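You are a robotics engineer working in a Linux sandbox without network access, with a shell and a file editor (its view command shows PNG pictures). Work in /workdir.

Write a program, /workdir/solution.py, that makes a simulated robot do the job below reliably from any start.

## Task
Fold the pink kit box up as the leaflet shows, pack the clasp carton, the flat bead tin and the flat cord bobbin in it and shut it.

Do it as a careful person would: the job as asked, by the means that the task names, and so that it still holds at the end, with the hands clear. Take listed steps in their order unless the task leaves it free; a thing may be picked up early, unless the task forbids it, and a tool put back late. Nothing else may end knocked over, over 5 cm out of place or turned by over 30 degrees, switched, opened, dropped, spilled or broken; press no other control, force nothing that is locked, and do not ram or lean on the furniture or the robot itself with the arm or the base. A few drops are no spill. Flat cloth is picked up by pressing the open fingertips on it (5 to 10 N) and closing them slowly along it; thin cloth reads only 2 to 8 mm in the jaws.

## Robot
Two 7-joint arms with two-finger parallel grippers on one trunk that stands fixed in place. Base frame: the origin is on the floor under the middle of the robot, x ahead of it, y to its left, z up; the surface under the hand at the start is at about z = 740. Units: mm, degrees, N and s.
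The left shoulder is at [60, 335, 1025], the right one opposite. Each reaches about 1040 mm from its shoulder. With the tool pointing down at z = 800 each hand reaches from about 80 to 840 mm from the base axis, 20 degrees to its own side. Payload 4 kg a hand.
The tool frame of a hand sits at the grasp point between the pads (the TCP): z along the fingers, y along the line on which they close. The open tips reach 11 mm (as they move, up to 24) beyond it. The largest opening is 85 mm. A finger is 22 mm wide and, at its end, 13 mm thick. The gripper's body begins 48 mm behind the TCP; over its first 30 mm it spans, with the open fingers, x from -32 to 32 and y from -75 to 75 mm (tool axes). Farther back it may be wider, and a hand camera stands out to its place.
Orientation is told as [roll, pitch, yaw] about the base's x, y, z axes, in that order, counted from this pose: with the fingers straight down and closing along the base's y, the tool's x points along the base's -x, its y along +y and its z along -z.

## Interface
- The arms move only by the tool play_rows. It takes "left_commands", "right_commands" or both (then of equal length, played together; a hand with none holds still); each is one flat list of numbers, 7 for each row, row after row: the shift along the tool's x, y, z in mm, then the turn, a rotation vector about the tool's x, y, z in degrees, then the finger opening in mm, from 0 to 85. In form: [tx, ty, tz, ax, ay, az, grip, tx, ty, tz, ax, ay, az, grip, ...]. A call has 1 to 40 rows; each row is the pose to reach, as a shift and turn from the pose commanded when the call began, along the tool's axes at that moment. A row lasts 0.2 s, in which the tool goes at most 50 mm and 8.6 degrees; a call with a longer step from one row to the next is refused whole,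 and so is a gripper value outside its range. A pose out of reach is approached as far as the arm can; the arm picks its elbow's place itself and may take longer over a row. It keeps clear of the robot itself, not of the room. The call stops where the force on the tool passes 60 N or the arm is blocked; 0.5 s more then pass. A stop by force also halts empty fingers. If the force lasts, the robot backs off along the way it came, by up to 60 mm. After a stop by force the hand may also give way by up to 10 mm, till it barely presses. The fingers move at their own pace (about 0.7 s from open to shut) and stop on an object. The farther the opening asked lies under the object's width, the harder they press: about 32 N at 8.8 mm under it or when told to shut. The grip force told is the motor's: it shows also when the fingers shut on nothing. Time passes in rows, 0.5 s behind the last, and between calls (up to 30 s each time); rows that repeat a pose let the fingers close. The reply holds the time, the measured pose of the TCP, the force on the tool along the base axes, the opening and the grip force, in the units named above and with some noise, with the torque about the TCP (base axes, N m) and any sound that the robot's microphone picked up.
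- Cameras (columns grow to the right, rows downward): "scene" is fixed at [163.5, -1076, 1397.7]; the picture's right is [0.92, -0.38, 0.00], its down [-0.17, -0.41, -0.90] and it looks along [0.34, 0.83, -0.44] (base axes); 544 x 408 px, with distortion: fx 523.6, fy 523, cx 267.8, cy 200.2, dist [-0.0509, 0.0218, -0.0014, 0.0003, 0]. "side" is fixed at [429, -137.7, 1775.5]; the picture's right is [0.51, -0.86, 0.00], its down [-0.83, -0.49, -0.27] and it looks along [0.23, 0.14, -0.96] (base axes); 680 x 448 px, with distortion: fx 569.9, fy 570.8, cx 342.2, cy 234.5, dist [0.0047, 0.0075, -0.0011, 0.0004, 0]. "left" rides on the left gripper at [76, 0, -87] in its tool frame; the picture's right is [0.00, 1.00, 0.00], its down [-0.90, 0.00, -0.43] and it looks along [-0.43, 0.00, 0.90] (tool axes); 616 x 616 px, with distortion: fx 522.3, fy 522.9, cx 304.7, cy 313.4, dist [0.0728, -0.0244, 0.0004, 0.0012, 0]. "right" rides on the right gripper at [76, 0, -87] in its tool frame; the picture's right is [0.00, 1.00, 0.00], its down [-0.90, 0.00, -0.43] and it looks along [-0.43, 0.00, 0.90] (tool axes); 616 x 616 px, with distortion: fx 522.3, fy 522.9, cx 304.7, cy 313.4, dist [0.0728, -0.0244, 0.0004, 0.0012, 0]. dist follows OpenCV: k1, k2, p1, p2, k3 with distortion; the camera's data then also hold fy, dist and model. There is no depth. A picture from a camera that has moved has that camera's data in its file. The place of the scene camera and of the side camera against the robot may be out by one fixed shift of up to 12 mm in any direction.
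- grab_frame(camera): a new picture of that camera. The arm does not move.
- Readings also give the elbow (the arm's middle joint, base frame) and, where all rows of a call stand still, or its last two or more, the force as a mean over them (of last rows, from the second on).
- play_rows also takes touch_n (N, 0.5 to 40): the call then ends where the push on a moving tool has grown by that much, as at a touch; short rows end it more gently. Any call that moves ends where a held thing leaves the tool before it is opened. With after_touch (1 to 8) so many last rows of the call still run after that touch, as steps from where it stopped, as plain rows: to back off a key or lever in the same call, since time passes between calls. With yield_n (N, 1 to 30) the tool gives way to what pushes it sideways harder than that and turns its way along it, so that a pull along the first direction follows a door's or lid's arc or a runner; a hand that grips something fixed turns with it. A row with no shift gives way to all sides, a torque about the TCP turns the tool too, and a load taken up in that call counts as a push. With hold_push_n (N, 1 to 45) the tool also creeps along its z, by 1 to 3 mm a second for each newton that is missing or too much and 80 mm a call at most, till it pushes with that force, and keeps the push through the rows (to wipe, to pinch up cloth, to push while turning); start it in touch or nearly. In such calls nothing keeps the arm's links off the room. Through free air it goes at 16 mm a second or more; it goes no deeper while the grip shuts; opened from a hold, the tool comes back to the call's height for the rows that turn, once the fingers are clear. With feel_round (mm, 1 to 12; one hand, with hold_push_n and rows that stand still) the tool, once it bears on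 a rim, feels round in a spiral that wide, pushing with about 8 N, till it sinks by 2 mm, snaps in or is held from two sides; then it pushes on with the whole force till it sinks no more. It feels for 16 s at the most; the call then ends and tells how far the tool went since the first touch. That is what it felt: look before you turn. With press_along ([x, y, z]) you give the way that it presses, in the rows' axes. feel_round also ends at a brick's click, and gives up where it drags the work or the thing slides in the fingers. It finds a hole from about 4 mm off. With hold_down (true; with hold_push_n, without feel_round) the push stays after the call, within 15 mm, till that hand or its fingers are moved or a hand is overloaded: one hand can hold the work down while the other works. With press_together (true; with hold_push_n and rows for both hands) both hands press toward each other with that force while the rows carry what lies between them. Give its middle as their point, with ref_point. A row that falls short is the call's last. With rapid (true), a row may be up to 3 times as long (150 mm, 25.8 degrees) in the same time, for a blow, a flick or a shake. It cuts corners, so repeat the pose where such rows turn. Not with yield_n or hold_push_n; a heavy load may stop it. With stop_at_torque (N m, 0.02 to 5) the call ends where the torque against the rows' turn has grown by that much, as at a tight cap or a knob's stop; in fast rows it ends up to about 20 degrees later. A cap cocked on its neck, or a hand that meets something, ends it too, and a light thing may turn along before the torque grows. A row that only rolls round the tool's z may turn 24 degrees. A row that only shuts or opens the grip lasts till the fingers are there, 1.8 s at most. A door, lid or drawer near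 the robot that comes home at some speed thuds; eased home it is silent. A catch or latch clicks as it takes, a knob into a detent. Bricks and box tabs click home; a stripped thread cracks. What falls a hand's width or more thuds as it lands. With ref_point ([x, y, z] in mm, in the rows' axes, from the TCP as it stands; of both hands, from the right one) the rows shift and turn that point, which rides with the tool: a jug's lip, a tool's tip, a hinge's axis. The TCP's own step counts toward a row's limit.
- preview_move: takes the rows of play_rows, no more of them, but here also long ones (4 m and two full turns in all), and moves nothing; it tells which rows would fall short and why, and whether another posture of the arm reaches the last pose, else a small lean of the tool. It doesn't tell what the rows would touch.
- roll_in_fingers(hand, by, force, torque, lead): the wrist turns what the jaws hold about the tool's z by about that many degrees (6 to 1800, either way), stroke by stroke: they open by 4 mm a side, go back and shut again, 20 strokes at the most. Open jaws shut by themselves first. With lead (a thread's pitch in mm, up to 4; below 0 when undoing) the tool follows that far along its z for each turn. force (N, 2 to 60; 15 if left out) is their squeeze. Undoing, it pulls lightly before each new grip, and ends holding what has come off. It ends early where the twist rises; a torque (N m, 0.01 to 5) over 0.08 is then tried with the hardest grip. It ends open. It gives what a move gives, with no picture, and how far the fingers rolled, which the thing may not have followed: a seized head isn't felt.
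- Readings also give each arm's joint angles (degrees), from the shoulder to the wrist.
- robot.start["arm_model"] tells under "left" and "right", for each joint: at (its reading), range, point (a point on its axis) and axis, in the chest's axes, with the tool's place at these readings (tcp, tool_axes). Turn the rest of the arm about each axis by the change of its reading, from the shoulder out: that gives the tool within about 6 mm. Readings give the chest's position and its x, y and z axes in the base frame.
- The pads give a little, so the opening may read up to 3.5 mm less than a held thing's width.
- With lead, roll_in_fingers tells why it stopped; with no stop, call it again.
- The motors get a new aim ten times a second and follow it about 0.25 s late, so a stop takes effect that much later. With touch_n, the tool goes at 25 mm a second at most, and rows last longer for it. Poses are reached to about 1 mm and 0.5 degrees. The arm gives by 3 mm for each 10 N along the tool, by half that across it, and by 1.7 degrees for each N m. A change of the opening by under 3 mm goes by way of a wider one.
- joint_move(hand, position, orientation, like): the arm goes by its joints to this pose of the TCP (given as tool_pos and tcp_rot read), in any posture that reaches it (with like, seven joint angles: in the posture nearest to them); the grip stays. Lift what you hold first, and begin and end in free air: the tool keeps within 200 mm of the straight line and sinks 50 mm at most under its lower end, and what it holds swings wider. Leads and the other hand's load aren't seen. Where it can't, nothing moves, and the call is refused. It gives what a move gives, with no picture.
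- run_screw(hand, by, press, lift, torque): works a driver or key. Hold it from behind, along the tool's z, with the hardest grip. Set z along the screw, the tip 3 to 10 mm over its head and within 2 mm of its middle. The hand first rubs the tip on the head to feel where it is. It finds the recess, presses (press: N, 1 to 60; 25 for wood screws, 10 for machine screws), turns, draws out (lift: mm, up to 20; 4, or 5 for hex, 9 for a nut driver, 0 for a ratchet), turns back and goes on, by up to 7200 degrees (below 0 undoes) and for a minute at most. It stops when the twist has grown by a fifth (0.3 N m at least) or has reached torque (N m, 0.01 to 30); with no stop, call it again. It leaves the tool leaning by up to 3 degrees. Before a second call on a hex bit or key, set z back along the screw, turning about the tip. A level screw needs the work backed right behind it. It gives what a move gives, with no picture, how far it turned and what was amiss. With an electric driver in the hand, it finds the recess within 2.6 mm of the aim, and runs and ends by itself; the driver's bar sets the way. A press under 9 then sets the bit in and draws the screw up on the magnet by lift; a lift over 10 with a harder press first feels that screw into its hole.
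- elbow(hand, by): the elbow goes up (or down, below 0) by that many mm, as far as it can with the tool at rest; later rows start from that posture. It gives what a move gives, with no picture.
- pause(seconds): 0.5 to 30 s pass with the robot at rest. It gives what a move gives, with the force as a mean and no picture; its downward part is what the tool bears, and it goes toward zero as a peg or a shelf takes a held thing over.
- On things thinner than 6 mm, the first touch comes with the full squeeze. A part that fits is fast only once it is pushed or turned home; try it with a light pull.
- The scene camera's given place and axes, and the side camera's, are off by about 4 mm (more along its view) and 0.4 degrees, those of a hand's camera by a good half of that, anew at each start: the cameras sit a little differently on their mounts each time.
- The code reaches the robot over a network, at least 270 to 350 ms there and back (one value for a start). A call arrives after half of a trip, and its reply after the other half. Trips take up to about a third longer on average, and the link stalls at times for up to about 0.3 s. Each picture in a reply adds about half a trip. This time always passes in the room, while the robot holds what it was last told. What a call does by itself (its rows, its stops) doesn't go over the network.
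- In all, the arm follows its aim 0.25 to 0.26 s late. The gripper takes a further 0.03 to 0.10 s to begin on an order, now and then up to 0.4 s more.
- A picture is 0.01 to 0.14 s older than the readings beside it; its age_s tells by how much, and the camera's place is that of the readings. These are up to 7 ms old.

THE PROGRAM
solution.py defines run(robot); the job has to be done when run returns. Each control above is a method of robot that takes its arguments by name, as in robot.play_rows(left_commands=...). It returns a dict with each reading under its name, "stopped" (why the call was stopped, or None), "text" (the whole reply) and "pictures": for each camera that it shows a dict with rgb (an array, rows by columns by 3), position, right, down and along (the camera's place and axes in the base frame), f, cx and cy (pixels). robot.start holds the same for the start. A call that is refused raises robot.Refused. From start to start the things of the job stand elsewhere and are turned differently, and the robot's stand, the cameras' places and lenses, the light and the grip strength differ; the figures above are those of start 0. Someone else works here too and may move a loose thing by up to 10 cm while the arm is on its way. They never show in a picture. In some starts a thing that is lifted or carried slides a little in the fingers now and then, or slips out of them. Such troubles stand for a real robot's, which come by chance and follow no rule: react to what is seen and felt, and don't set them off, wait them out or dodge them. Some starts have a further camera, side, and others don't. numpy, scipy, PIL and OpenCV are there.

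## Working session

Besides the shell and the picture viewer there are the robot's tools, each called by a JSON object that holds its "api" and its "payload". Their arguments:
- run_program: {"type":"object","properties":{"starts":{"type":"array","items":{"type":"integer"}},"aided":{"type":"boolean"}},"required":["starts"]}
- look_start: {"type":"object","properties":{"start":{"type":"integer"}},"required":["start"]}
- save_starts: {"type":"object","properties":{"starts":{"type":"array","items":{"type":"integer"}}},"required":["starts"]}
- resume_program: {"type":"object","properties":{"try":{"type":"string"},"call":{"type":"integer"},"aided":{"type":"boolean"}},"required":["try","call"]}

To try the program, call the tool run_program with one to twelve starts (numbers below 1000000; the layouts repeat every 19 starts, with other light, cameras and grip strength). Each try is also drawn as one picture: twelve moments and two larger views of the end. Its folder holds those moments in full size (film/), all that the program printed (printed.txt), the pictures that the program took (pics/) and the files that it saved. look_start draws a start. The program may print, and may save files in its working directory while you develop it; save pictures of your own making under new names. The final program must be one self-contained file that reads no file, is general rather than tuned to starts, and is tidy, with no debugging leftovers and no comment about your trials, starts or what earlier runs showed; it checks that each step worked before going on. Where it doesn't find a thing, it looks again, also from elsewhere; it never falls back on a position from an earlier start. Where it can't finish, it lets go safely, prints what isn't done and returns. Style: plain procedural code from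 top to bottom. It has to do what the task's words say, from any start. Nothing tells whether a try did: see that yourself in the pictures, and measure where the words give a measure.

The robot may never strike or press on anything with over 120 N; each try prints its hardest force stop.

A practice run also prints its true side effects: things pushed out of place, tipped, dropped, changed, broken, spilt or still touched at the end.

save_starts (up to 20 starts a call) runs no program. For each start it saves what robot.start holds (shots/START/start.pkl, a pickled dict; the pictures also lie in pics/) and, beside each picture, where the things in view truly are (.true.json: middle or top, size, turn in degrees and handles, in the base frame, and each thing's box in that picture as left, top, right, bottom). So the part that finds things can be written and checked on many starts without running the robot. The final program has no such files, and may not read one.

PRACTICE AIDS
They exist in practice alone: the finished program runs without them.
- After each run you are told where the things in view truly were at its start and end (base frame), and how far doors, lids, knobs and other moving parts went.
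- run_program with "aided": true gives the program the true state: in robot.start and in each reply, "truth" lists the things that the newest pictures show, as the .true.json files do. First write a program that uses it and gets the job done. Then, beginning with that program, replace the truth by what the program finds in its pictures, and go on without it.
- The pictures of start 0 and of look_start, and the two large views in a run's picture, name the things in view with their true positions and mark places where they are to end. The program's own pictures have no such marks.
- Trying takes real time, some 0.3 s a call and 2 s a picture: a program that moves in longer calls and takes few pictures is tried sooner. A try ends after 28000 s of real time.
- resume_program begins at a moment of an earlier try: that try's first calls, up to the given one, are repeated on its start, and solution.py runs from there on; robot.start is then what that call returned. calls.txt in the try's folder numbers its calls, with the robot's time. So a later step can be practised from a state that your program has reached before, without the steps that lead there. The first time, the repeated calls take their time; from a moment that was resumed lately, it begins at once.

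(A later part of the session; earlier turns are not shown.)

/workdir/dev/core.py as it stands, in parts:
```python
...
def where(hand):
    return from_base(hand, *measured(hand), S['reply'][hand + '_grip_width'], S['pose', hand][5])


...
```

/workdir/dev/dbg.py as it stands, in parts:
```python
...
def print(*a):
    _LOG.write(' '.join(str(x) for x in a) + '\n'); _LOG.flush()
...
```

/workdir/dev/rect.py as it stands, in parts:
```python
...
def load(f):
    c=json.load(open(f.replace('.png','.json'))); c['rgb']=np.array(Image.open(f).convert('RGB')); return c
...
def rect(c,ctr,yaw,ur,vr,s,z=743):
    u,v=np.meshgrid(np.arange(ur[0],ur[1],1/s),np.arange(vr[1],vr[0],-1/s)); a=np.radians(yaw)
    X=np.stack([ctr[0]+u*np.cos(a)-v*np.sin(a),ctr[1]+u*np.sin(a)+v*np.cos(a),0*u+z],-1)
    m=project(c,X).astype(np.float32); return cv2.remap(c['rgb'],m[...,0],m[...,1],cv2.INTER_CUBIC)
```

```bash
cd /workdir && cat dev/steps.py dev/e8.py dev/e9.py
```

```text
def hold(hand, pose, newton, pull=(0, 0), above=85):
    q = np.array(pose, float)
    move({hand: [shifted(q, w=above), shifted(q, w=8), shifted(q, w=2), 1]})
    q[:3] += [0.05 * newton, -0.1 * newton, -0.33 * newton]
    for _ in range(4):
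        move({hand: [q, 2]}, step=6)
        error = force(hand) - [-pull[0], -pull[1], newton]
        print('    hold', force(hand))
        if np.abs(error).max() < 2.5:
            break
        q[:3] += error / [2.2, 2.2, 3.0]
    S['grip point'] = hand, measured(hand)[0]
    S['holder'] = hand


def shifted(pose, u=0, v=0, w=0):
    return [pose[0] + u, pose[1] + v, pose[2] + w, *pose[3:7], 1]


def follow_holder():
    hand, before = S['grip point']
    now = measured(hand)[0]
    S['grip point'] = hand, now
    set_frame(S['origin'] + now - before, S['yaw'])


def let_go(hand, height=95):
    S['holder'] = None
    q = S['pose', hand].copy()
    q[:3] = where(hand)[:3]
    move({hand: [[*q, 2], shifted(q, w=12), shifted(q, w=30), shifted(q, w=height)]})


def relocate():
    grab('side'); true_frame()


def lift_edge(hand, edge, push, top, stride):
    for attempt in range(4):
        low = -1.0
        move({hand: [edge(0, -5, height=low, rows=2), 2]})
        low += np.clip(force(hand)[2] / 2.2 - where(hand)[2] - 0.8, -3, 3)
        st('  tip', hand)
        p = push + (0, -1.5, 1.5, 3)[attempt]
        move({hand: [edge(0, p, height=low, rows=4), 1]})
        st('  push', hand)
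        move({hand: [edge(a, p, height=low if a < 7 else -1) for a in range(stride, top + 1, stride)]})
        st('lift1', hand)
        if np.linalg.norm(force(hand)) > 2.5:
            return
        move({hand: [edge(top, -15), edge(0, -15, height=40), edge(0, -7, height=5)]})
    assert False


def front_edge(angle, push, drop=0, height=-1.0, rows=1):
    lean = np.interp(angle, [45, 100], [0, 35])
    r = 68.3 - push
    return P(42, -65 - r * cos(angle) - 1.5 * sin(angle), max(r * sin(angle) - drop, 0) + height, lean, 0, 270, rows=rows)


def on_front(angle, r=56):
    return P(50, -65 - r * cos(angle) - 1.5 * sin(angle), 6.1 + r * sin(angle) - 1.5 * cos(angle), 35, 0, 270)


def raise_front(hand):
    other = OTHER[hand]
    move({hand: [P(150, -130, 150), front_edge(0, -7, height=40), front_edge(0, -7, height=5)], other: [P(120, 60, 150, 0, 0, 90, 85)]})
    hold(other, P(12, 40, 3, 0, 4, 90, 85), 32, (0, -5))
    st('F held')
    lift_edge(hand, front_edge, 7, 42, 3)
    follow_holder()
    move({hand: [front_edge(30, 4), front_edge(20, -8), front_edge(0, -8, height=1), 1]})
    st('F down')
    move({hand: [front_edge(11, 6, 12, 1, 3)] + [front_edge(a, 6, 12, 1) for a in range(14, 46, 3)]})
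    st('F 45')
    assert ang('front wall') > 25
    move({hand: [front_edge(a, 3, 12, 1) for a in range(50, 91, 5)] + [on_front(a) for a in range(95, 157, 6)] + [20]})
    st('F pressed')
    move({hand: [on_front(a) for a in range(145, 60, -15)] + [P(150, -130, 120, 20)]})
    let_go(other)
    relocate(); st('F done')


def wing_edge(angle, push, height=-1.0, rows=1):
    slant = np.degrees(np.arctan(0.376 * cos(angle)))
    r = 160 - push * 1.07
    return P(102 + 11 * sin(slant), 54 + 11 * cos(slant) + r * cos(angle), r * sin(angle) + height, 0, 0, 270 - slant, rows=rows)


def under_lid(angle, u=66):
    w = 1.5 + 195 * sin(angle) - 21 * cos(min(angle, 90)) + 8 * sin(max(angle - 90, 0))
    return P(u, 54 + 195 * cos(angle) + 9 * sin(angle), max(11, w), 60, -6 * max(cos(angle), 0), 180)


def on_back(angle, r=58, u=0, lean=0):
    return P(u, 61.5 + r * cos(angle) + 1.5 * sin(angle), 1.5 + r * sin(angle) - 1.5 * cos(angle) + 11 * sin(lean), lean, 0, 180)


FLAP = P(172, 0, 3, 15, 0, 0, 80)


def raise_back(hand):
    other = OTHER[hand]
    move({hand: [P(250, 0, 100, 10, 0, 260), wing_edge(0, -7, 60), wing_edge(0, -7, 5)], other: [P(20, 0, 100, 0, -10, 270, 85)]})
    hold(other, P(0, -12, 3, 0, -12, 270, 85), 28, (0, 3))
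    st('held')
    lift_edge(hand, wing_edge, 5, 46, 2)
    move({hand: [wing_edge(a, 5) for a in (38, 30, 22)] + [wing_edge(16, -10), P(120, 256, 45, 20, -6, 200), under_lid(0, 110), 1, under_lid(0, 70), 1]}, step=20)
    st('under', hand)
    assert ang('back wall') > 6
    move({hand: [under_lid(a) for a in range(5, 101, 5)]})
    st('100', hand)
    move({hand: [under_lid(a) for a in range(96, 25, -10)]})
    let_go(other)
    move({other: [P(172, -40, 100, 10, 0, 200, 80)]})
    relocate()
    hold(other, FLAP, 30)
    st('flap')
    slide = [on_back(128, 160, 40, 30), on_back(128, 120, 20, 10), on_back(128)]
    move({hand: [under_lid(a) for a in range(30, 131, 10)] + slide + [on_back(a) for a in range(135, 156, 4)] + [25]})
    st('pressed')
    move({hand: [on_back(140), on_back(125), on_back(120, 120, 20, 10), on_back(115, 160, 40, 30)] + [under_lid(a) for a in range(110, 60, -10)] + [under_lid(70, 130), P(220, 60, 200, 30, 0, 200)]})
    relocate(); st('B done')


def at_ear(end, a, b, w, lean, grip, rows=1):
    return P(90 + a, end * (57 - b + grip / 2), w, lean, 0, 180, grip, rows)


def fold_ear(hand, end):
    move({hand: [at_ear(end, 120, -34, 70, 50, 45), at_ear(end, 70, -34, 25, 58, 45), at_ear(end, 40, -34, 16, 58, 45)]})
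    move({hand: [at_ear(end, 42, -4, 16, 58, 45, 4), at_ear(end, 38, 16, 16, 58, 45, 3), at_ear(end, 20, 28, 16, 58, 45, 3)]})
    st('ear 1', hand)
    move({hand: [at_ear(end, 45, 2, 24, 62, 45, 2), at_ear(end, 48, 2, 39, 74, 45), at_ear(end, 24, 24, 39, 74, 45, 3), at_ear(end, 5, 27, 39, 74, 45, 2), at_ear(end, -6, 27, 39, 74, 45, 2), at_ear(end, -8, 27, 39, 74, 30), 1, at_ear(end, -24, 24, 39, 74, 26, 3)]})
    st('ear 3', hand)
    move({hand: [at_ear(end, -28, 11, 39, 74, 13, 4), 12]})
    st('ear 4', hand)
    move({hand: [at_ear(end, -22, 26, 39, 74, 29, 3), at_ear(end, 10, 27, 39, 74, 29, 3), at_ear(end, 100, 20, 60, 60, 45), 1]})
    st('ear done', hand); relocate()


def flap_end(angle, push, height=-1.0, rows=1):
    r = 69.3 - push
    return P(176.7 + r * cos(angle), 0, r * sin(angle) + height, 0, 0, 0, rows=rows)


def under_flap(angle, r=None):
    r = r or np.interp(angle, [2, 20, 45, 70], [137, 125, 114, 108])
    return P(93 + r * cos(angle) + 1.5 * sin(angle) + 10, -5, 1.5 + r * sin(angle) - 1.5 * cos(angle) - 4.6 + 6 * (angle < 4), 25, 0, 0)


def inner_finger(u, w, lean, grip=0, rows=1):
    half = grip / 2 + 4
    return P(u + half * cos(lean), -5, w - half * sin(lean), lean, 0, 270, grip, rows)


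def raise_side(hand):
    other = OTHER[hand]
    move({hand: [P(260, -20, 110, 0, 0, 0), flap_end(0, -7, 40), flap_end(0, -7, 5)], other: [P(100, -30, 180, 0, 0, 270, 60), P(0, -5, 150, 0, 0, 270, 60)]})
    hold(other, P(0, -5, 3, 0, 0, 270, 60), 25, (-3, 0))
    st('S held')
    lift_edge(hand, flap_end, 4.5, 48, 3)
    move({hand: [flap_end(36, 2), flap_end(24, -8), P(252, -5, 7, 25, 0, 0), 1]})
    st('S down', hand)
    move({hand: [under_flap(a) for a in range(2, 30, 2)]})
    st('S 30', hand)
    move({hand: [under_flap(a) for a in range(30, 62, 4)]})
    st('S 60', hand)
    move({hand: [under_flap(a) for a in range(62, 99, 4)] + [12]})
    st('S 94', hand)
    move({hand: [under_flap(a) for a in range(86, 20, -10)] + [P(260, -10, 70, 20, 0, 0), 1]})
    let_go(other, 150)
    relocate(); st('S done')


def both(path, **options):
    return move({hand: path for hand in HANDS}, **options)


def roll_sides():
    both([inner_finger(215, 160, 20, 60), inner_finger(215, 95, 20, 60)])
    relocate(); st('R start')
    both([inner_finger(180, 100, 20, 60), inner_finger(140, 116, 20, 60), inner_finger(99, 120, 20, 60)], step=10)
    st('R up')
    both([inner_finger(90 - 49 * sin(a) + 4 * cos(a), 72 + 49 * cos(a) + 3 * sin(a), 20 - a / 12, 60) for a in range(0, 91, 10)], step=10)
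    st('R flat')
    path = []
    for a in range(10, 71, 10):
        lean = np.interp(a, [0, 50], [12, 0])
        u, w = 86.5 - 47 * cos(a) - 1.5 * sin(a) - 4, 71 - 47 * sin(a) + 1.5 * cos(a)
        outer = np.interp(a, [0, 30], [101, 95.5])
        path.append(inner_finger(u, w, lean, (outer - u - 4) / cos(lean), 2))
    both(path + [1])
    st('R 70')
    lock_sides()


def astride_wall(grip, w, rows=2):
    return P(min(95.5 - grip / 2, 89.7), -5, w, 0, 0, 270, grip, rows)


def lock_sides():
    for hand in HANDS:
        S['clicks'] = 0
        for attempt in range(3):
            move({hand: [astride_wall(20, 27), astride_wall(15, 26), astride_wall(3.5 - attempt, 26), 4]})
            st('pinch', hand)
            if S['reply'][hand + '_grip_width'] < 11.5:
                move({hand: [astride_wall(7, 26, 1), 3, astride_wall(7, 19), astride_wall(7, 13), 2]})
            st('lock', hand)
            if S['clicks']:
                break
        assert S['clicks']
        move({hand: [astride_wall(12, 22), astride_wall(24, 30)]})
    both([astride_wall(24, 82), astride_wall(0, 82), 2, P(89, -5, 73, 0, 0, 270), P(88.5, -5, 62, 0, 0, 270, 0, 5), 3])
    st('press top')
    both([P(89, -5, 90, 0, 0, 270, 0, 3), P(200, -40, 150, 0, 0, 270, 35)])
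    relocate(); st('R done')


RIM = P(98, 0, 70, 25, 0, 0, 72)


def hold_rim(hand):
    move({hand: [P(200, -10, 160, 20, 0, 0, 72)]})
    hold(hand, RIM, 24)
    st('rim', hand)


def hold_floor(hand):
    q = P(0, -24, 4.9, 0, -10, 270, 60)
    move({hand: [P(180, -70, 170, 0, -10, 270, 60), shifted(q, v=-26, w=150), shifted(q, v=-14, w=85)]})
    hold(hand, q, 25, above=20)
    st('floor', hand)


def leave_floor(hand):
    let_go(hand, 30)
    q = P(0, -24, 4.9, 0, -10, 270, 60)
    move({hand: [shifted(q, v=-14, w=85), shifted(q, v=-26, w=150), P(220, -60, 170, 0, -10, 270, 60)]})


def at_wing(a, b, grip, rows=1):
    return P(82 + a, 65 - b + grip / 2, 122, 75, 0, 180, grip, rows)


def fold_wing(hand):
    move({hand: [P(240, 0, 170, 40, 0, 200, 45), at_wing(110, -32, 45), at_wing(48, -32, 45)]})
    move({hand: [at_wing(48, 0, 45), at_wing(40, 24, 45), at_wing(22, 38, 45)]}, step=8)
    st('wing 1')
    move({hand: [at_wing(3, 38, 45), at_wing(-6, 37, 45), at_wing(-8, 37, 40), at_wing(-26, 30, 32)]}, step=8)
    st('wing 2')
    if ang(hand + ' lid wing') < 100:
        grab('scene'); grab(hand); grab('side'); assert False
    move({hand: [at_wing(-26, 20, 22, 2), at_wing(-26, 9.5, 10.5, 3), 8]})
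    st('wing 3', hand)
    move({hand: [at_wing(-26, 30, 32, 3), at_wing(-10, 37, 40, 2), at_wing(25, 37, 40, 3), at_wing(110, 20, 45), P(240, 0, 190, 30, 0, 180, 45)]})
    relocate(); st('wing done', hand); print(ang(hand + ' lid wing')); assert ang(hand + ' lid wing') > 80


def at_tuck(angle, grip, u=62, rows=1):
    return P(u, 69 - 36 * sin(angle), 174.5 + 36 * cos(angle), 90, 0, angle, grip, rows)


def crease_tuck(hand):
    move({hand: [P(240, 20, 230, 20, 0, 0, 60), P(220, 60, 220, 60, 0, 0, 60), at_tuck(0, 60, 170), at_tuck(0, 60), 1, at_tuck(0, 0, rows=4), 2]})
    st('tuck grip')
    move({hand: [at_tuck(a, 0) for a in range(5, 96, 5)] + [3]})
    st('tuck roll')
    move({hand: [at_tuck(a, 0) for a in range(90, 49, -8)] + [at_tuck(50, 25), 2, at_tuck(50, 25, 170), P(240, 30, 230, 20, 0, 20, 45), P(240, 0, 220, 20, 0, 180, 45)]})
    relocate(); st('tuck rest', hand); assert ang('tuck flap') > 40


def front_finger(v, w, lean=0, rows=1):
    return P(0, v + 29 * cos(lean), w - 29 * sin(lean), 0, lean, 0, 58, rows)


def on_tuck(lid, tuck=104, reach=42):
    hinge = np.interp(lid, [-6, 15], [61, 54])
    v = hinge - 105 * sin(lid) - reach * sin(lid + tuck) + 1.5 * cos(lid + tuck)
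    w = 70.3 + 105 * cos(lid) + reach * cos(lid + tuck) + 1.5 * sin(lid + tuck)
    return front_finger(v, w, np.interp(lid, [40, 57, 65], [0, -14, -20]))


def shut_lid(hand):
    move({hand: [P(220, 20, 250, 0, 0, 0, 58), front_finger(42, 260), front_finger(42, 222)]})
    move({hand: [front_finger(42, 210), front_finger(37, 201, rows=2), front_finger(33, 190, rows=2), front_finger(31, 178, rows=2), on_tuck(-6, 100), 1]})
    st('tuck down')
    for part in (range(-2, 23, 4), range(26, 43, 4), range(45, 55, 3), range(57, 64, 3)):
        move({hand: [on_tuck(a, np.interp(a, [30, 50], [100, 105])) for a in part] + [1]})
        st('lid %d' % part[-1])
    move({hand: [front_finger(-54, 74, -19), front_finger(-56, 73, -15), front_finger(-57, 73, -10), 1]})
    st('guide')
    move({hand: [front_finger(-58, 73, -5), front_finger(-60, 72, 0), front_finger(-66, 70, 0), front_finger(-70, 65, 0, 3), 5]})
    st('lid shut')
    grab('scene')
    move({hand: [raised(hand, 10), raised(hand, 20), raised(hand, 40), 3]}, step=5)
    st('lid free', hand)
    move({hand: [P(0, -36, 110, 0, 0, 0, 0), 2, P(0, -36, 80, 0, 0, 0, 0), P(0, -36, 61, 0, 0, 0, 0, 5), 5]})
    st('press', hand)
    move({hand: [P(0, -36, 80, 0, 0, 0, 0, 4), P(0, -36, 130, 0, 0, 0, 0), 3]})
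    st('lid free', hand)


def run(robot):
    dbegin(robot)
    raise_front('left')
    raise_back('left')
    move({'left': [P(200, -130, 120, 20, 0, 220, 45)]})
    fold_ear('left', -1)
    fold_ear('left', 1)
    let_go('right')
    move({'left': [P(250, 0, 120, 15, 0, 90, 80)], 'right': [P(250, -60, 120, 30, 0, 150, 45)]})
    relocate()
    hold('left', FLAP, 30)
    fold_ear('right', -1)
    fold_ear('right', 1)
    let_go('left')
    move({'right': [P(250, -40, 150, 0, 0, 250)], 'left': [P(220, -40, 150, 0, 0, 250, 60)]})
    relocate(); st('ears done')
    grab('scene')
    raise_side('right')
    move({'left': [P(240, -20, 160)], 'right': [P(240, -20, 160)]})
    raise_side('left')
    move({'left': [P(240, -20, 160)], 'right': [P(240, -20, 160)]})
    roll_sides()
    grab('scene')
    fold_wing('left')
    fold_wing('right')
    crease_tuck('right')
    shut_lid('right')
    grab('scene')


def run(robot):
    dbegin(robot, right=35, left=35)
    hold_floor('left')
    crease_tuck('right')
    fold_wing('right')
    leave_floor('left')
    relocate()
    hold_floor('right')
    fold_wing('left')
    leave_floor('right')
    relocate()
    hold_rim('right')
    shut_lid('left')
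    let_go('right', 60)
    move({'left': [P(250, 0, 200, 0, 0, 0, 70)], 'right': [P(250, -30, 200, 0, 0, 0, 50)]})
    relocate(); st('end')
    note(robot.pause(seconds=20)); st('later')
    grab('scene')
```

```bash
cd /workdir && cat dev/mock.py dev/rect.py dev/maps.py dev/mont.py dev/kin.py; cat shots/0/pics/000_side.true.json | head -80
```

```text
"""dry run: python3 -O dev/mock.py START  (ideal kinematics, checks row limits and wrist reach)"""
import sys, pickle, json, runpy, os, numpy as np
from scipy.spatial.transform import Rotation as Rt
k=sys.argv[1] if len(sys.argv)>1 else '18'
st=pickle.load(open(f'/workdir/shots/{k}/start.pkl','rb'))
import glob
truth=json.load(open(glob.glob(f'/workdir/shots/{k}/**/*side.true.json',recursive=True)[0]))['things']
D=np.diag([-1.,1,-1])
class Robot:
    class Refused(Exception): pass
    def __init__(s):
        s.start=dict(st,truth=truth); s.r=dict(s.start,stopped=None,text='',time=0.); s.n=0
        s.p={h:(np.array(st[h+'_tool_pos']),Rt.from_euler('xyz',st[h+'_tcp_rot'],degrees=True).as_matrix()@D) for h in('left','right')}
    def play_rows(s,**kw):
        s.n+=1; far=0
        for h in s.p:
            if h+'_commands' in kw:
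                rows=np.array(kw[h+'_commands']).reshape(-1,7); p,R=s.p[h]; last=(p,R)
                if not(0<len(rows)<=40 and rows[:,6].min()>=0 and rows[:,6].max()<=85): raise Exception('rows')
                for r in rows:
                    q=(p+R@r[:3],R@Rt.from_rotvec(r[3:6],degrees=True).as_matrix())
                    if np.linalg.norm(q[0]-last[0])>50 or np.degrees(Rt.from_matrix(q[1]@last[1].T).magnitude())>8.6: raise Exception('step')
                    last=q; far=max(far,np.linalg.norm(q[0]-310*q[1][:,2]-[60,335 if h=='left' else -335,1025]))
                s.p[h]=last; s.r[h+'_tool_pos']=list(last[0]); s.r[h+'_tcp_rot']=list(Rt.from_matrix(last[1]@D).as_euler('xyz',degrees=True)); s.r[h+'_grip_width']=rows[-1,6]
                s.r[h+'_ft_force']=[0,0,30.]
        if far>730: print('call',s.n,'wrist',round(far),sys._getframe(2).f_code.co_name,sys._getframe(2).f_lineno)
        s.r['time']+=len(rows)*.2+.85
        return dict(s.r)
    def grab_frame(s,camera): return dict(s.r)
    def elbow(s,**k): return dict(s.r)
    def pause(s,seconds): s.r['time']+=seconds; return dict(s.r)
os.chdir('/tmp'); r=Robot(); runpy.run_path('/workdir/solution.py')['run'](r); print('ok',r.n,'calls',round(r.r['time']),'s')
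import numpy as np, cv2, json
from PIL import Image
def load(f):
    c=json.load(open(f.replace('.png','.json'))); c['rgb']=np.array(Image.open(f).convert('RGB')); return c
def project(c,X):
    d=np.asarray(X,float)-np.array(c['position']); z=d@np.array(c['along']); x=d@np.array(c['right'])/z; y=d@np.array(c['down'])/z
    k1,k2,p1,p2,k3=c['dist']; r=x*x+y*y; k=1+r*(k1+r*(k2+r*k3))
    return np.stack([c['f']*(x*k+2*p1*x*y+p2*(r+2*x*x))+c['cx'],c['fy']*(y*k+p1*(r+2*y*y)+2*p2*x*y)+c['cy']],-1)
def rect(c,ctr,yaw,ur,vr,s,z=743):
    u,v=np.meshgrid(np.arange(ur[0],ur[1],1/s),np.arange(vr[1],vr[0],-1/s)); a=np.radians(yaw)
    X=np.stack([ctr[0]+u*np.cos(a)-v*np.sin(a),ctr[1]+u*np.sin(a)+v*np.cos(a),0*u+z],-1)
    m=project(c,X).astype(np.float32); return cv2.remap(c['rgb'],m[...,0],m[...,1],cv2.INTER_CUBIC)
import sys; sys.path.insert(0,'dev')
from rect import *
ims=[]
for k in range(19):
    c=load(f'shots/{k}/pics/000_side.png')
    s=0.32
    im=rect(c,(0,0),-90,(-620,620),(150,1100),s,740).copy()
    f=lambda x,y:(int((620-y)*s),int((1100-x)*s))
    for x in range(200,1100,100): cv2.line(im,f(x,620),f(x,-620),(255,255,0) if x!=500 else (255,0,0),1) if x%200==100 else None
    cv2.line(im,f(150,0),f(1100,0),(255,0,0),1)
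    cv2.putText(im,str(k),(5,20),0,0.7,(0,255,0),2)
    ims.append(im)
ims.append(ims[0]*0)
Image.fromarray(np.vstack([np.hstack(ims[i:i+5]) for i in range(0,20,5)])).save('pics/m.png')
import sys,glob
from PIL import Image, ImageDraw
def mont(files,out,cols=3,size=None):
    ims=[Image.open(f).convert('RGB') for f in files]
    w=size or max(i.width for i in ims)
    ims=[i.resize((w,int(i.height*w/i.width)),Image.LANCZOS) for i in ims]
    h=max(i.height for i in ims); rows=(len(ims)+cols-1)//cols
    W=Image.new('RGB',(w*cols,h*rows))
    for k,(i,f) in enumerate(zip(ims,files)):
        ImageDraw.Draw(i).text((3,3),f.split('/')[-1],fill=(255,255,0))
        W.paste(i,(w*(k%cols),h*(k//cols)))
    W.save(out)
if __name__=='__main__':
    mont(sys.argv[3:],'/workdir/pics/m.png',int(sys.argv[1]),int(sys.argv[2]) or None)
import numpy as np, pickle
from scipy.spatial.transform import Rotation as Rot
from scipy.optimize import least_squares
ST=pickle.load(open('/workdir/shots/13/start.pkl','rb')); AM=ST['arm_model']; CH=np.array(ST['chest position'])
R0=np.diag([-1.,1,-1])
def rpy(r): return Rot.from_euler('xyz', r, degrees=True).as_matrix() @ R0
def rod(a,t):
    K=np.array([[0,-a[2],a[1]],[a[2],0,-a[0]],[-a[1],a[0],0]]); return np.eye(3)+np.sin(t)*K+(1-np.cos(t))*K@K
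def fk(h,q):
    m=AM[h]; R=np.eye(3); t=np.zeros(3); pts=[]; axs=[]
    for i in range(7):
        p=np.array(m['point'][i]); a=np.array(m['axis'][i]); a=a/np.linalg.norm(a)
        pts.append(R@p+t+CH); axs.append(R@a)
        Ri=rod(a,np.radians(q[i]-m['at'][i])); t=t+R@(p-Ri@p); R=R@Ri
    return R@np.array(m['tcp'])+t+CH, R@np.array(m['tool_axes']).T, np.array(pts), np.array(axs)
def ik(h,p,R,q0,iters=60,null=0.0):
    q=np.array(q0,float); lo,hi=np.array(AM[h]['range']).T
    for k in range(iters):
        pp,RR,pts,axs=fk(h,q)
        e=np.r_[p-pp,200*Rot.from_matrix(R@RR.T).as_rotvec()]
        if np.linalg.norm(e)<0.2: break
        J=np.vstack([np.cross(axs,pp-pts).T,200*axs.T])
        for _ in range(3):
            dq=np.degrees(J.T@np.linalg.solve(J@J.T+100*np.eye(6),e))
            bad=((q>=hi-1e-6)&(dq>0))|((q<=lo+1e-6)&(dq<0))
            if not bad.any(): break
            J[:,bad]=0
        dq*=min(1,15/np.abs(dq).max()); q=np.clip(q+dq,lo,hi)
    return q,np.linalg.norm(e),pts
if __name__=='__main__':
    np.set_printoptions(precision=0,suppress=True,linewidth=200)
    for x in (420,500,580,680):
      for tilt in (30,45,60,75):
        out=[]
        for az in range(0,360,45): # direction in which the hand's body leans
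            z=-np.array([np.sin(np.radians(tilt))*np.cos(np.radians(az)),np.sin(np.radians(tilt))*np.sin(np.radians(az)),np.cos(np.radians(tilt))])
            ax=np.cross([0,0,-1],z); R=rod(ax/np.linalg.norm(ax),np.radians(tilt))@rpy([0,0,150])
            q0=[-5,33,-42,82,22,73,0]
            q,e,pts=ik('left',np.array([x,0,790]),R,q0)
            out.append(f"{az}:{'X' if e>1 else ''}j6={q[5]:.0f},el={pts[3][2]:.0f}")
        print(x,tilt,*[o.ljust(21) for o in out])
{"time_s": 0.0, "things": [{"name": "pink kit box", "centre": [551.0, 30.0, 741.0], "size": [186.0, 108.0, 3.0], "yaw": -54.0, "tilt": 0, "foot_top_z": [740.0, 743.0], "box": [249, 252, 356, 321]}, {"name": "clasp carton", "centre": [720.0, -357.0, 748.0], "size": [56.0, 38.0, 16.0], "yaw": 116.0, "tilt": 0, "foot_top_z": [740.0, 756.0], "box": [518, 301, 552, 327]}, {"name": "pink kit box inside", "top": [554.0, 33.0, 743.0], "size": [142.0, 81.0], "yaw": -54.0}, {"name": "flat bead tin", "centre": [783.0, -52.0, 748.0], "size": [50.0, 50.0, 16.0], "yaw": 27.0, "tilt": 0, "foot_top_z": [740.0, 756.0], "box": [389, 189, 417, 216]}, {"name": "flat cord bobbin", "centre": [714.0, 315.0, 748.0], "size": [50.0, 50.0, 16.0], "yaw": 113.0, "tilt": 0, "foot_top_z": [740.0, 756.0], "box": [207, 127, 234, 154]}, {"name": "pink kit box left back ear", "centre": [555.0, 174.0, 741.0], "handles": [[541.0, 186.0, 741.0]], "moves": "turns", "axis": [0.81, 0.59, 0.0], "pivot": [571.0, 155.0, 741.0], "now": 0.0, "shut_open": [90.0, 0.0], "box": [223, 227, 250, 262]}, {"name": "pink kit box left outer wall", "centre": [476.0, 134.0, 741.0], "moves": "turns", "axis": [0.81, 0.59, 0.0], "pivot": [497.0, 106.0, 741.0], "now": -0.0, "shut_open": [90.0, 0.0], "box": [211, 261, 252, 325]}, {"name": "pink kit box left wall top",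 "centre": [454.0, 165.0, 741.0], "moves": "turns", "axis": [0.81, 0.59, 0.0], "pivot": [456.0, 162.0, 741.0], "now": 0.0, "shut_open": [90.0, 0.0], "box": [208, 266, 213, 323]}, {"name": "pink kit box left inner wall", "centre": [432.0, 195.0, 741.0], "handles": [[417.0, 216.0, 741.0]], "moves": "turns", "axis": [0.81, 0.59, 0.0], "pivot": [452.0, 167.0, 741.0], "now": 0.0, "shut_open": [90.0, 0.0], "box": [169, 267, 209, 325]}, {"name": "pink kit box left lid wing", "centre": [630.0, 220.0, 741.0], "handles": [[623.0, 247.0, 741.0]], "moves": "turns", "axis": [0.81, 0.59, 0.0], "pivot": [644.0, 199.0, 741.0], "now": 0.0, "shut_open": [90.0, 0.0], "box": [219, 177, 253, 224]}, {"name": "pink kit box back wall", "centre": [623.0, 82.0, 741.0], "moves": "turns", "axis": [0.59, -0.81, 0.0], "pivot": [595.0, 62.0, 741.0], "now": -0.0, "shut_open": [90.0, 0.0], "box": [249, 217, 348, 261]}, {"name": "pink kit box left front ear", "centre": [414.0, 72.0, 741.0], "handles": [[406.0, 88.0, 741.0]], "moves": "turns", "axis": [0.81, 0.59, 0.0], "pivot": [426.0, 51.0, 741.0], "now": -0.0, "shut_open": [90.0, 0.0], "box": [226, 322, 255, 358]}, {"name": "pink kit box lid", "centre": [693.0, 133.0, 741.0], "moves": "turns", "axis": [0.59, -0.81, 0.0], "pivot": [651.0, 102.0, 741.0], "now": -0.0, "shut_open": [90.0, 0.0], "box": [249, 166, 341, 225]}, {"name": "pink kit box front wall", "centre": [480.0, -21.0, 741.0], "moves": "turns", "axis": [-0.59, 0.81, 0.0], "pivot": [507.0, -1.0, 741.0], "now": 0.0, "shut_open": [90.0, 0.0], "box": [253, 311, 358, 359]}, {"name": "pink kit box right front ear", "centre": [547.0, -113.0, 741.0], "handles": [[561.0, -125.0, 741.0]], "moves": "turns", "axis": [-0.81, -0.59, 0.0], "pivot": [531.0, -95.0, 741.0], "now": -0.0, "shut_open": [90.0, 0.0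], "box": [354, 311, 384, 349]}, {"name": "pink kit box tuck flap", "centre": [761.0, 182.0, 741.0], "handles": [[780.0, 195.0, 741.0]], "moves": "turns", "axis": [0.59, -0.81, 0.0], "pivot": [736.0, 164.0, 741.0], "now": -0.0, "shut_open": [90.0, 0.0], "box": [251, 137, 333, 173]}]}
```

View /workdir/start0/pics/000_side.png

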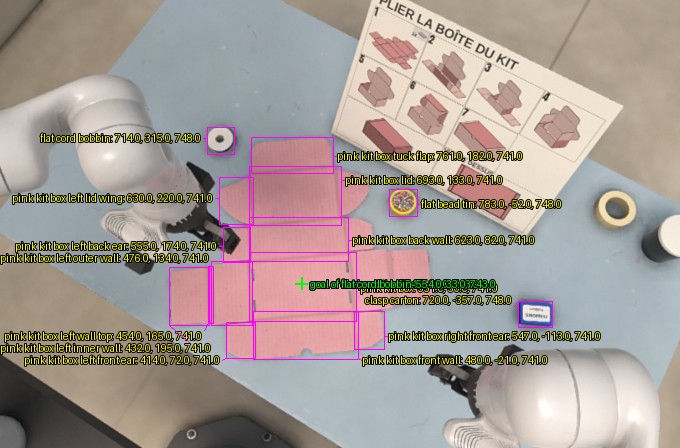

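View /workdir/pics/leaf.png

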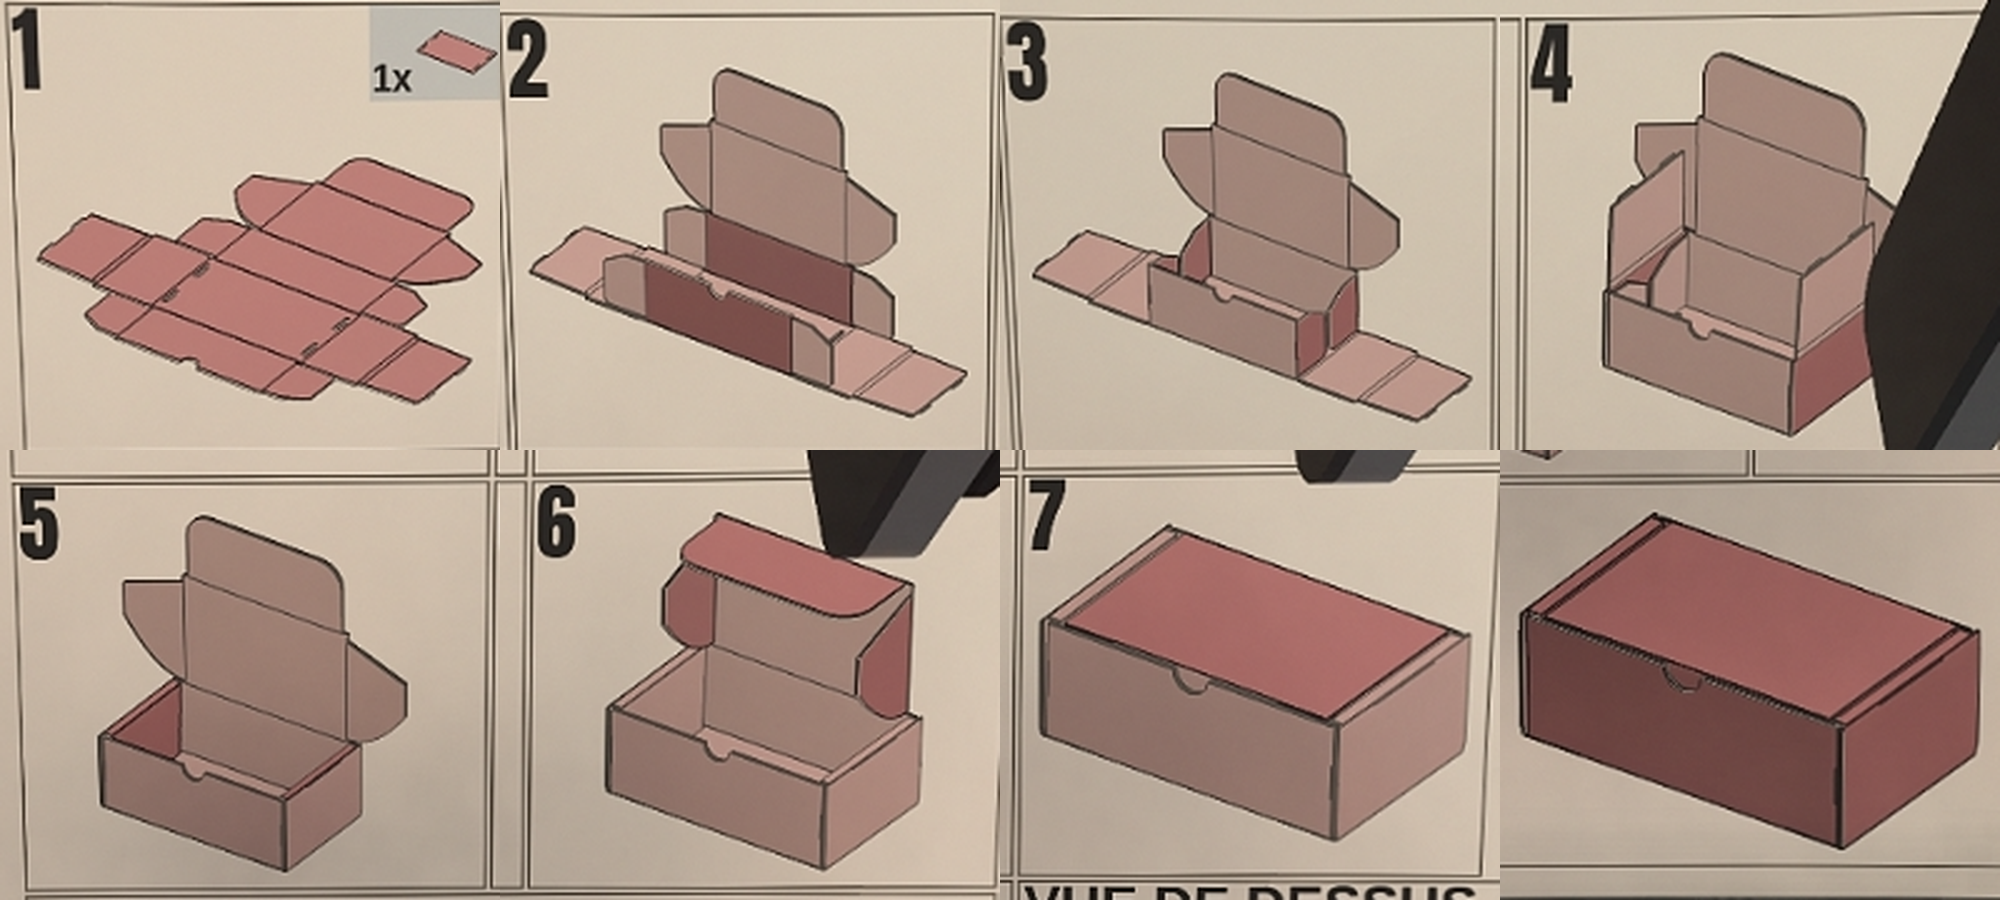

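```bash
cd /workdir && python3 dev/maps.py; python3 - <<'E'
import json,glob,pickle
for k in range(19):
    T={}
    for f in glob.glob(f'shots/{k}/pics/*.true.json'):
        for t in json.load(open(f))['things']: T[t['name']]=t
    s=pickle.load(open(f'shots/{k}/start.pkl','rb'))
    print(k,*[(n.split()[-1],[int(x) for x in T[n]['centre'][:2]],int(T[n]['yaw'])) for n in ('pink kit box','clasp carton','flat bead tin','flat cord bobbin') if n in T], [int(x) for x in s['left_tool_pos']],[int(x) for x in s['right_tool_pos']], 'side' in s['pictures'])
print([n for n in T if not n.startswith('pink')])
E
```

```text
0 ('box', [551, 30], -54) ('carton', [720, -357], 116) ('tin', [783, -52], 27) ('bobbin', [714, 315], 113) [517, 164, 982] [512, -278, 1021] True
1 ('box', [501, -43], -77) ('carton', [748, -319], -55) ('tin', [666, -213], -24) ('bobbin', [580, 248], -78) [514, 173, 987] [450, -304, 1069] True
2 ('box', [406, 30], -127) ('carton', [641, -303], -119) ('tin', [475, -295], 73) ('bobbin', [518, 296], -6) [526, 136, 1016] [482, -249, 1009] True
3 ('box', [418, -125], -80) ('carton', [596, -345], 156) ('tin', [709, -220], -113) ('bobbin', [576, 147], 82) [449, 96, 1043] [522, -400, 1043] True
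4 ('box', [451, 54], -82) ('carton', [778, -283], 3) ('tin', [603, -129], 0) ('bobbin', [658, 294], 162) [504, 202, 1039] [483, -247, 1023] True
5 ('box', [481, 94], -92) ('carton', [715, -235], 102) ('tin', [611, -175], 90) ('bobbin', [755, 236], -169) [552, 298, 983] [496, -220, 1065] True
6 ('box', [466, -117], -72) ('carton', [642, -368], -39) ('tin', [664, -226], -46) ('bobbin', [674, 368], 26) [453, 78, 1079] [518, -352, 1016] True
7 ('box', [588, 13], -121) ('carton', [737, -338], 85) ('tin', [610, -256], -35) ('bobbin', [802, 137], -24) [450, 94, 1046] [475, -263, 1034] True
8 ('box', [535, -21], -72) ('carton', [824, -261], -53) ('tin', [572, -312], 43) ('bobbin', [659, 308], -132) [501, 210, 994] [518, -255, 1010] True
9 ('box', [585, 52], -110) ('carton', [801, -266], 17) ('tin', [632, -271], -167) ('bobbin', [802, 279], -94) [437, 141, 1058] [420, -185, 1077] True
10 ('box', [467, -32], -80) ('carton', [636, -222], 5) ('tin', [599, -291], 12) ('bobbin', [584, 289], -66) [518, 162, 1039] [415, -197, 1074] True
11 ('box', [526, -34], -85) ('carton', [757, -361], -117) ('tin', [673, -277], -118) ('bobbin', [698, 255], -175) [512, 181, 973] [507, -283, 980] True
12 ('box', [454, -139], -91) ('carton', [753, -335], 72) ('tin', [609, -382], -41) ('bobbin', [644, 102], -70) [451, 87, 1039] [446, -440, 1034] True
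13 ('box', [500, 36], -86) ('carton', [644, -313], -121) ('tin', [766, -217], -59) ('bobbin', [590, 268], -104) [511, 182, 985] [474, -266, 1064] True
14 ('box', [469, 133], -99) ('carton', [546, -122], -19) ('tin', [685, -89], -177) ('bobbin', [691, 421], -62) [481, 384, 1014] [459, -587, 1068] True
15 ('box', [546, -5], 55) ('carton', [707, -230], 85) ('tin', [702, -77], -75) ('bobbin', [671, 327], 160) [483, 247, 985] [417, -193, 1074] True
16 ('box', [500, -37], -99) ('carton', [594, -298], 12) ('tin', [768, -211], 147) ('bobbin', [697, 232], -42) [513, 177, 1037] [418, -189, 1078] True
17 ('box', [427, 39], -53) ('carton', [690, -198], -89) ('tin', [506, -265], -148) ('bobbin', [565, 328], -174) [424, 178, 1064] [482, -250, 999] True
18 ('box', [464, -50], -88) ('carton', [706, -337], 125) ('tin', [619, -238], -6) ('bobbin', [652, 243], 74) [510, 186, 1015] [446, -309, 1072] True
['clasp carton', 'flat bead tin', 'flat cord bobbin']
```

View /workdir/pics/m.png

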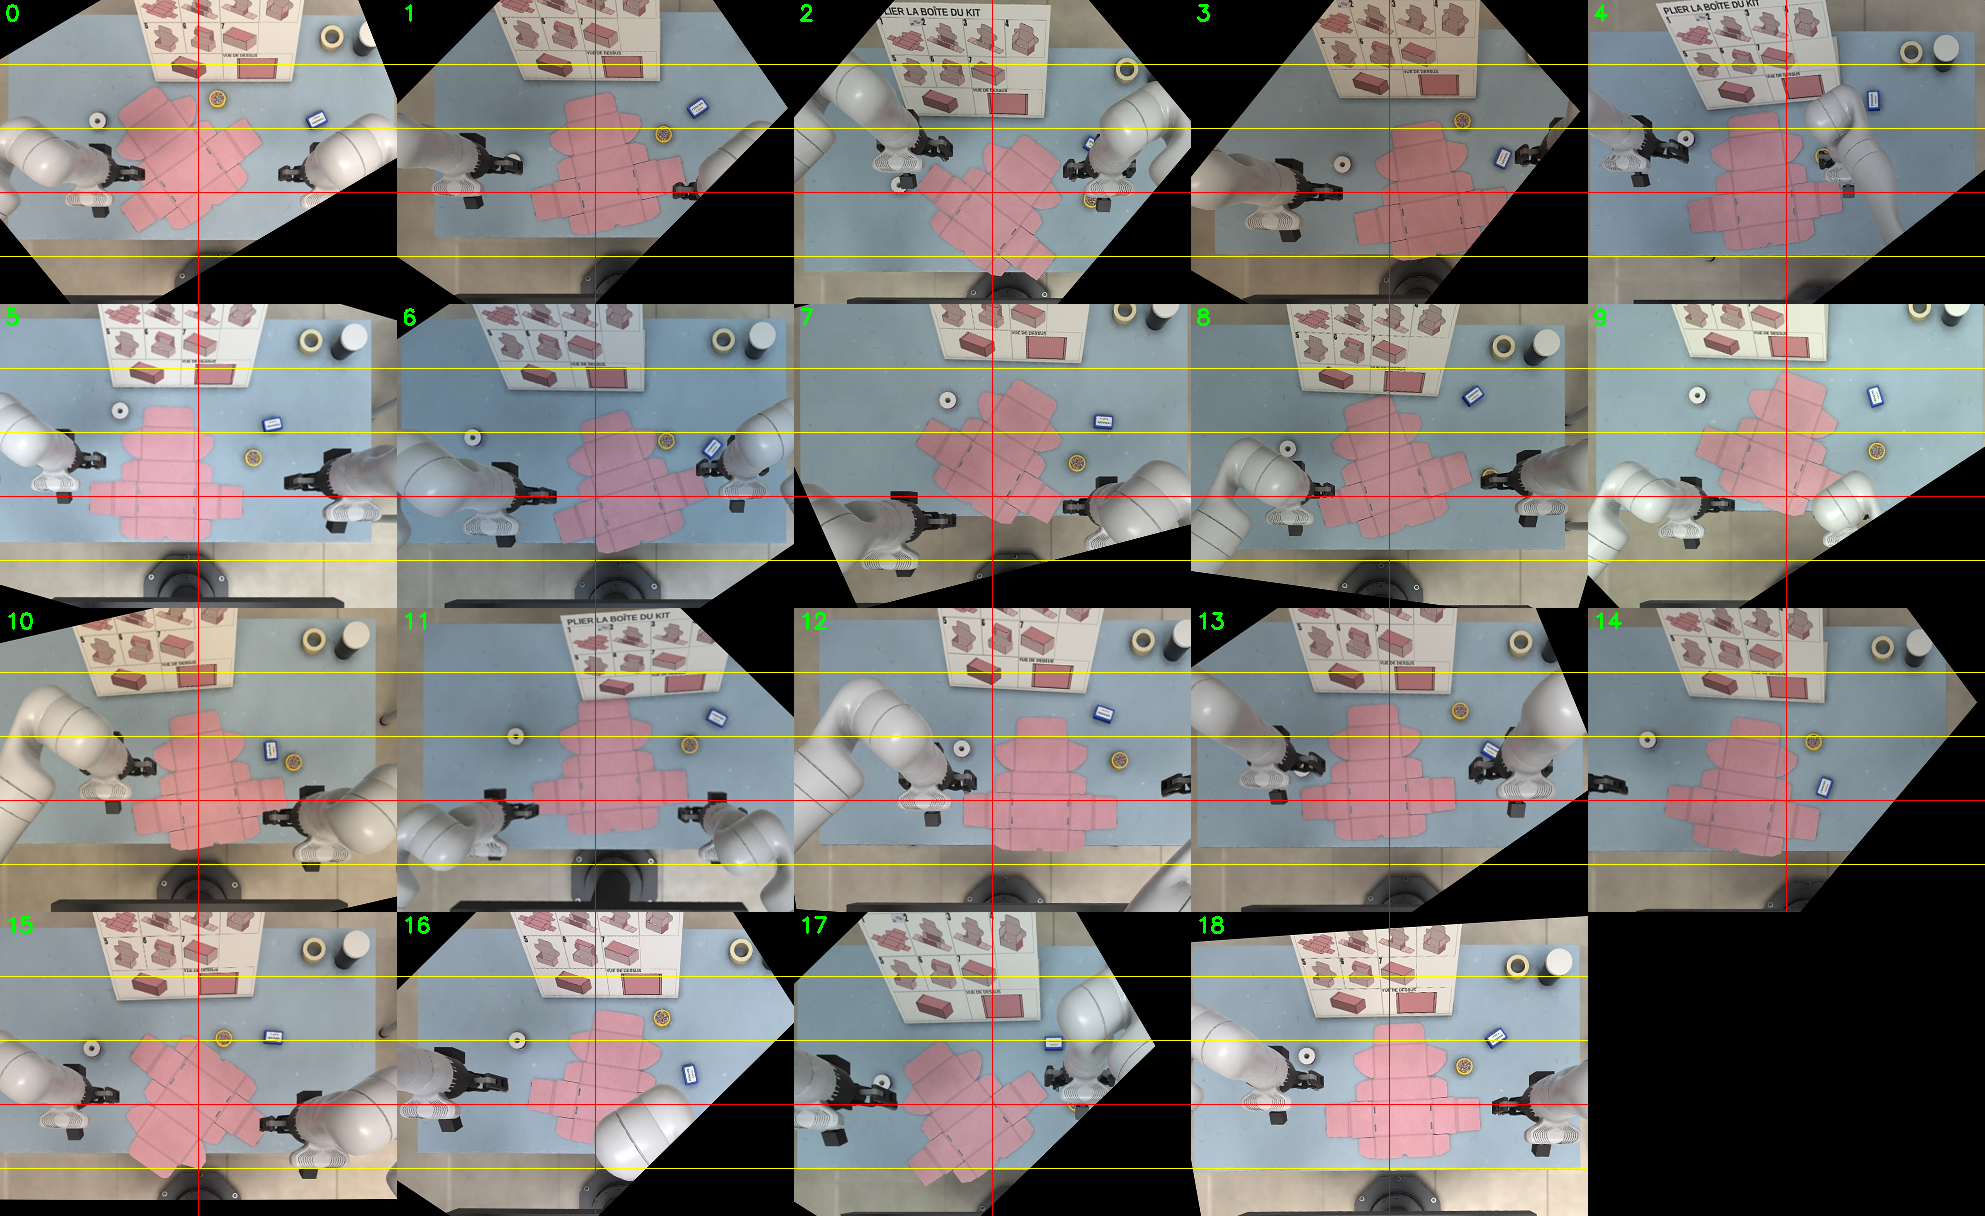

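```bash
cd /workdir && python3 - <<'E'
import json,glob
# table edge / leaflet foot per layout, measured from the side pictures (dev only)
import sys; sys.path.insert(0,'dev')
from rect import *
out={}
for k in range(19):
    c=load(f'shots/{k}/pics/000_side.png')
    im=rect(c,(0,0),-90,(-560,560),(150,1100),1,740).astype(float)+1
    b=np.log(im[...,2]/im[...,0]); ref=np.median(b[400:600]); 
    t=(b>ref-0.1)
    xs=1100-np.arange(len(b))
    prof=t.mean(1); 
    edge=xs[np.where(prof>0.25)[0].max()]
    mid=t[:,420:700].mean(1); 
    white=(np.abs(np.log(im[...,0]/im[...,1]))<0.14)&~t&(im.sum(2)>np.median(im.sum(2)[t])*1.05)
    w=white[:,460:660].mean(1); idx=[i for i in np.where(w>0.6)[0] if xs[i]>edge+380]
    out[k]=(int(edge),int(xs[max(idx)]) if idx else None)
print(out)
E
ls runs/041_start18 runs/041_start18/pics; head -5 runs/041_start18/calls.txt; cat runs/041_start18/pics/*side.json | head -c 700
```

```text
{0: (151, None), 1: (151, None), 2: (151, None), 3: (151, 795), 4: (151, None), 5: (151, None), 6: (151, None), 7: (445, 927), 8: (151, None), 9: (151, 931), 10: (151, None), 11: (349, 822), 12: (151, None), 13: (151, None), 14: (342, 812), 15: (151, 834), 16: (151, None), 17: (151, None), 18: (151, 778)}
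runs/041_start18:
calls.txt
film
film.png
log.txt
pics
printed.txt
solution.py

runs/041_start18/pics:
165_side.json
165_side.png
166_side.json
166_side.png
180_side.json
180_side.png
186_side.json
186_side.png
191_side.json
191_side.png
203_side.json
203_side.png
207_side.json
207_side.png
223_scene.json
223_scene.png
230_side.json
230_side.png
233_scene.json
233_scene.png
1 0.5 s grab_frame
2 5.9 s play_rows
3 7.9 s play_rows
4 9.7 s play_rows
5 11.4 s play_rows
{"position": [354.3, -71.4, 1777.1], "right": [0.0661, -0.9978, 0.0], "down": [-0.985, -0.0652, -0.1598], "along": [0.1595, 0.0106, -0.9871], "f": 506.5, "cx": 342.2, "cy": 234.5, "fy": 507.3, "dist": [0.0047, 0.0075, -0.0011, 0.0004, 0], "model": "radial", "age_s": 0.039}{"position": [354.3, -71.4, 1777.1], "right": [0.0661, -0.9978, 0.0], "down": [-0.985, -0.0652, -0.1598], "along": [0.1595, 0.0106, -0.9871], "f": 506.5, "cx": 342.2, "cy": 234.5, "fy": 507.3, "dist": [0.0047, 0.0075, -0.0011, 0.0004, 0], "model": "radial", "age_s": 0.04}{"position": [354.3, -71.4, 1777.1], "right": [0.0661, -0.9978, 0.0], "down": [-0.985, -0.0652, -0.1598], "along": [0.1595, 0.0106, -0.9871], "f": 506.5, "
```

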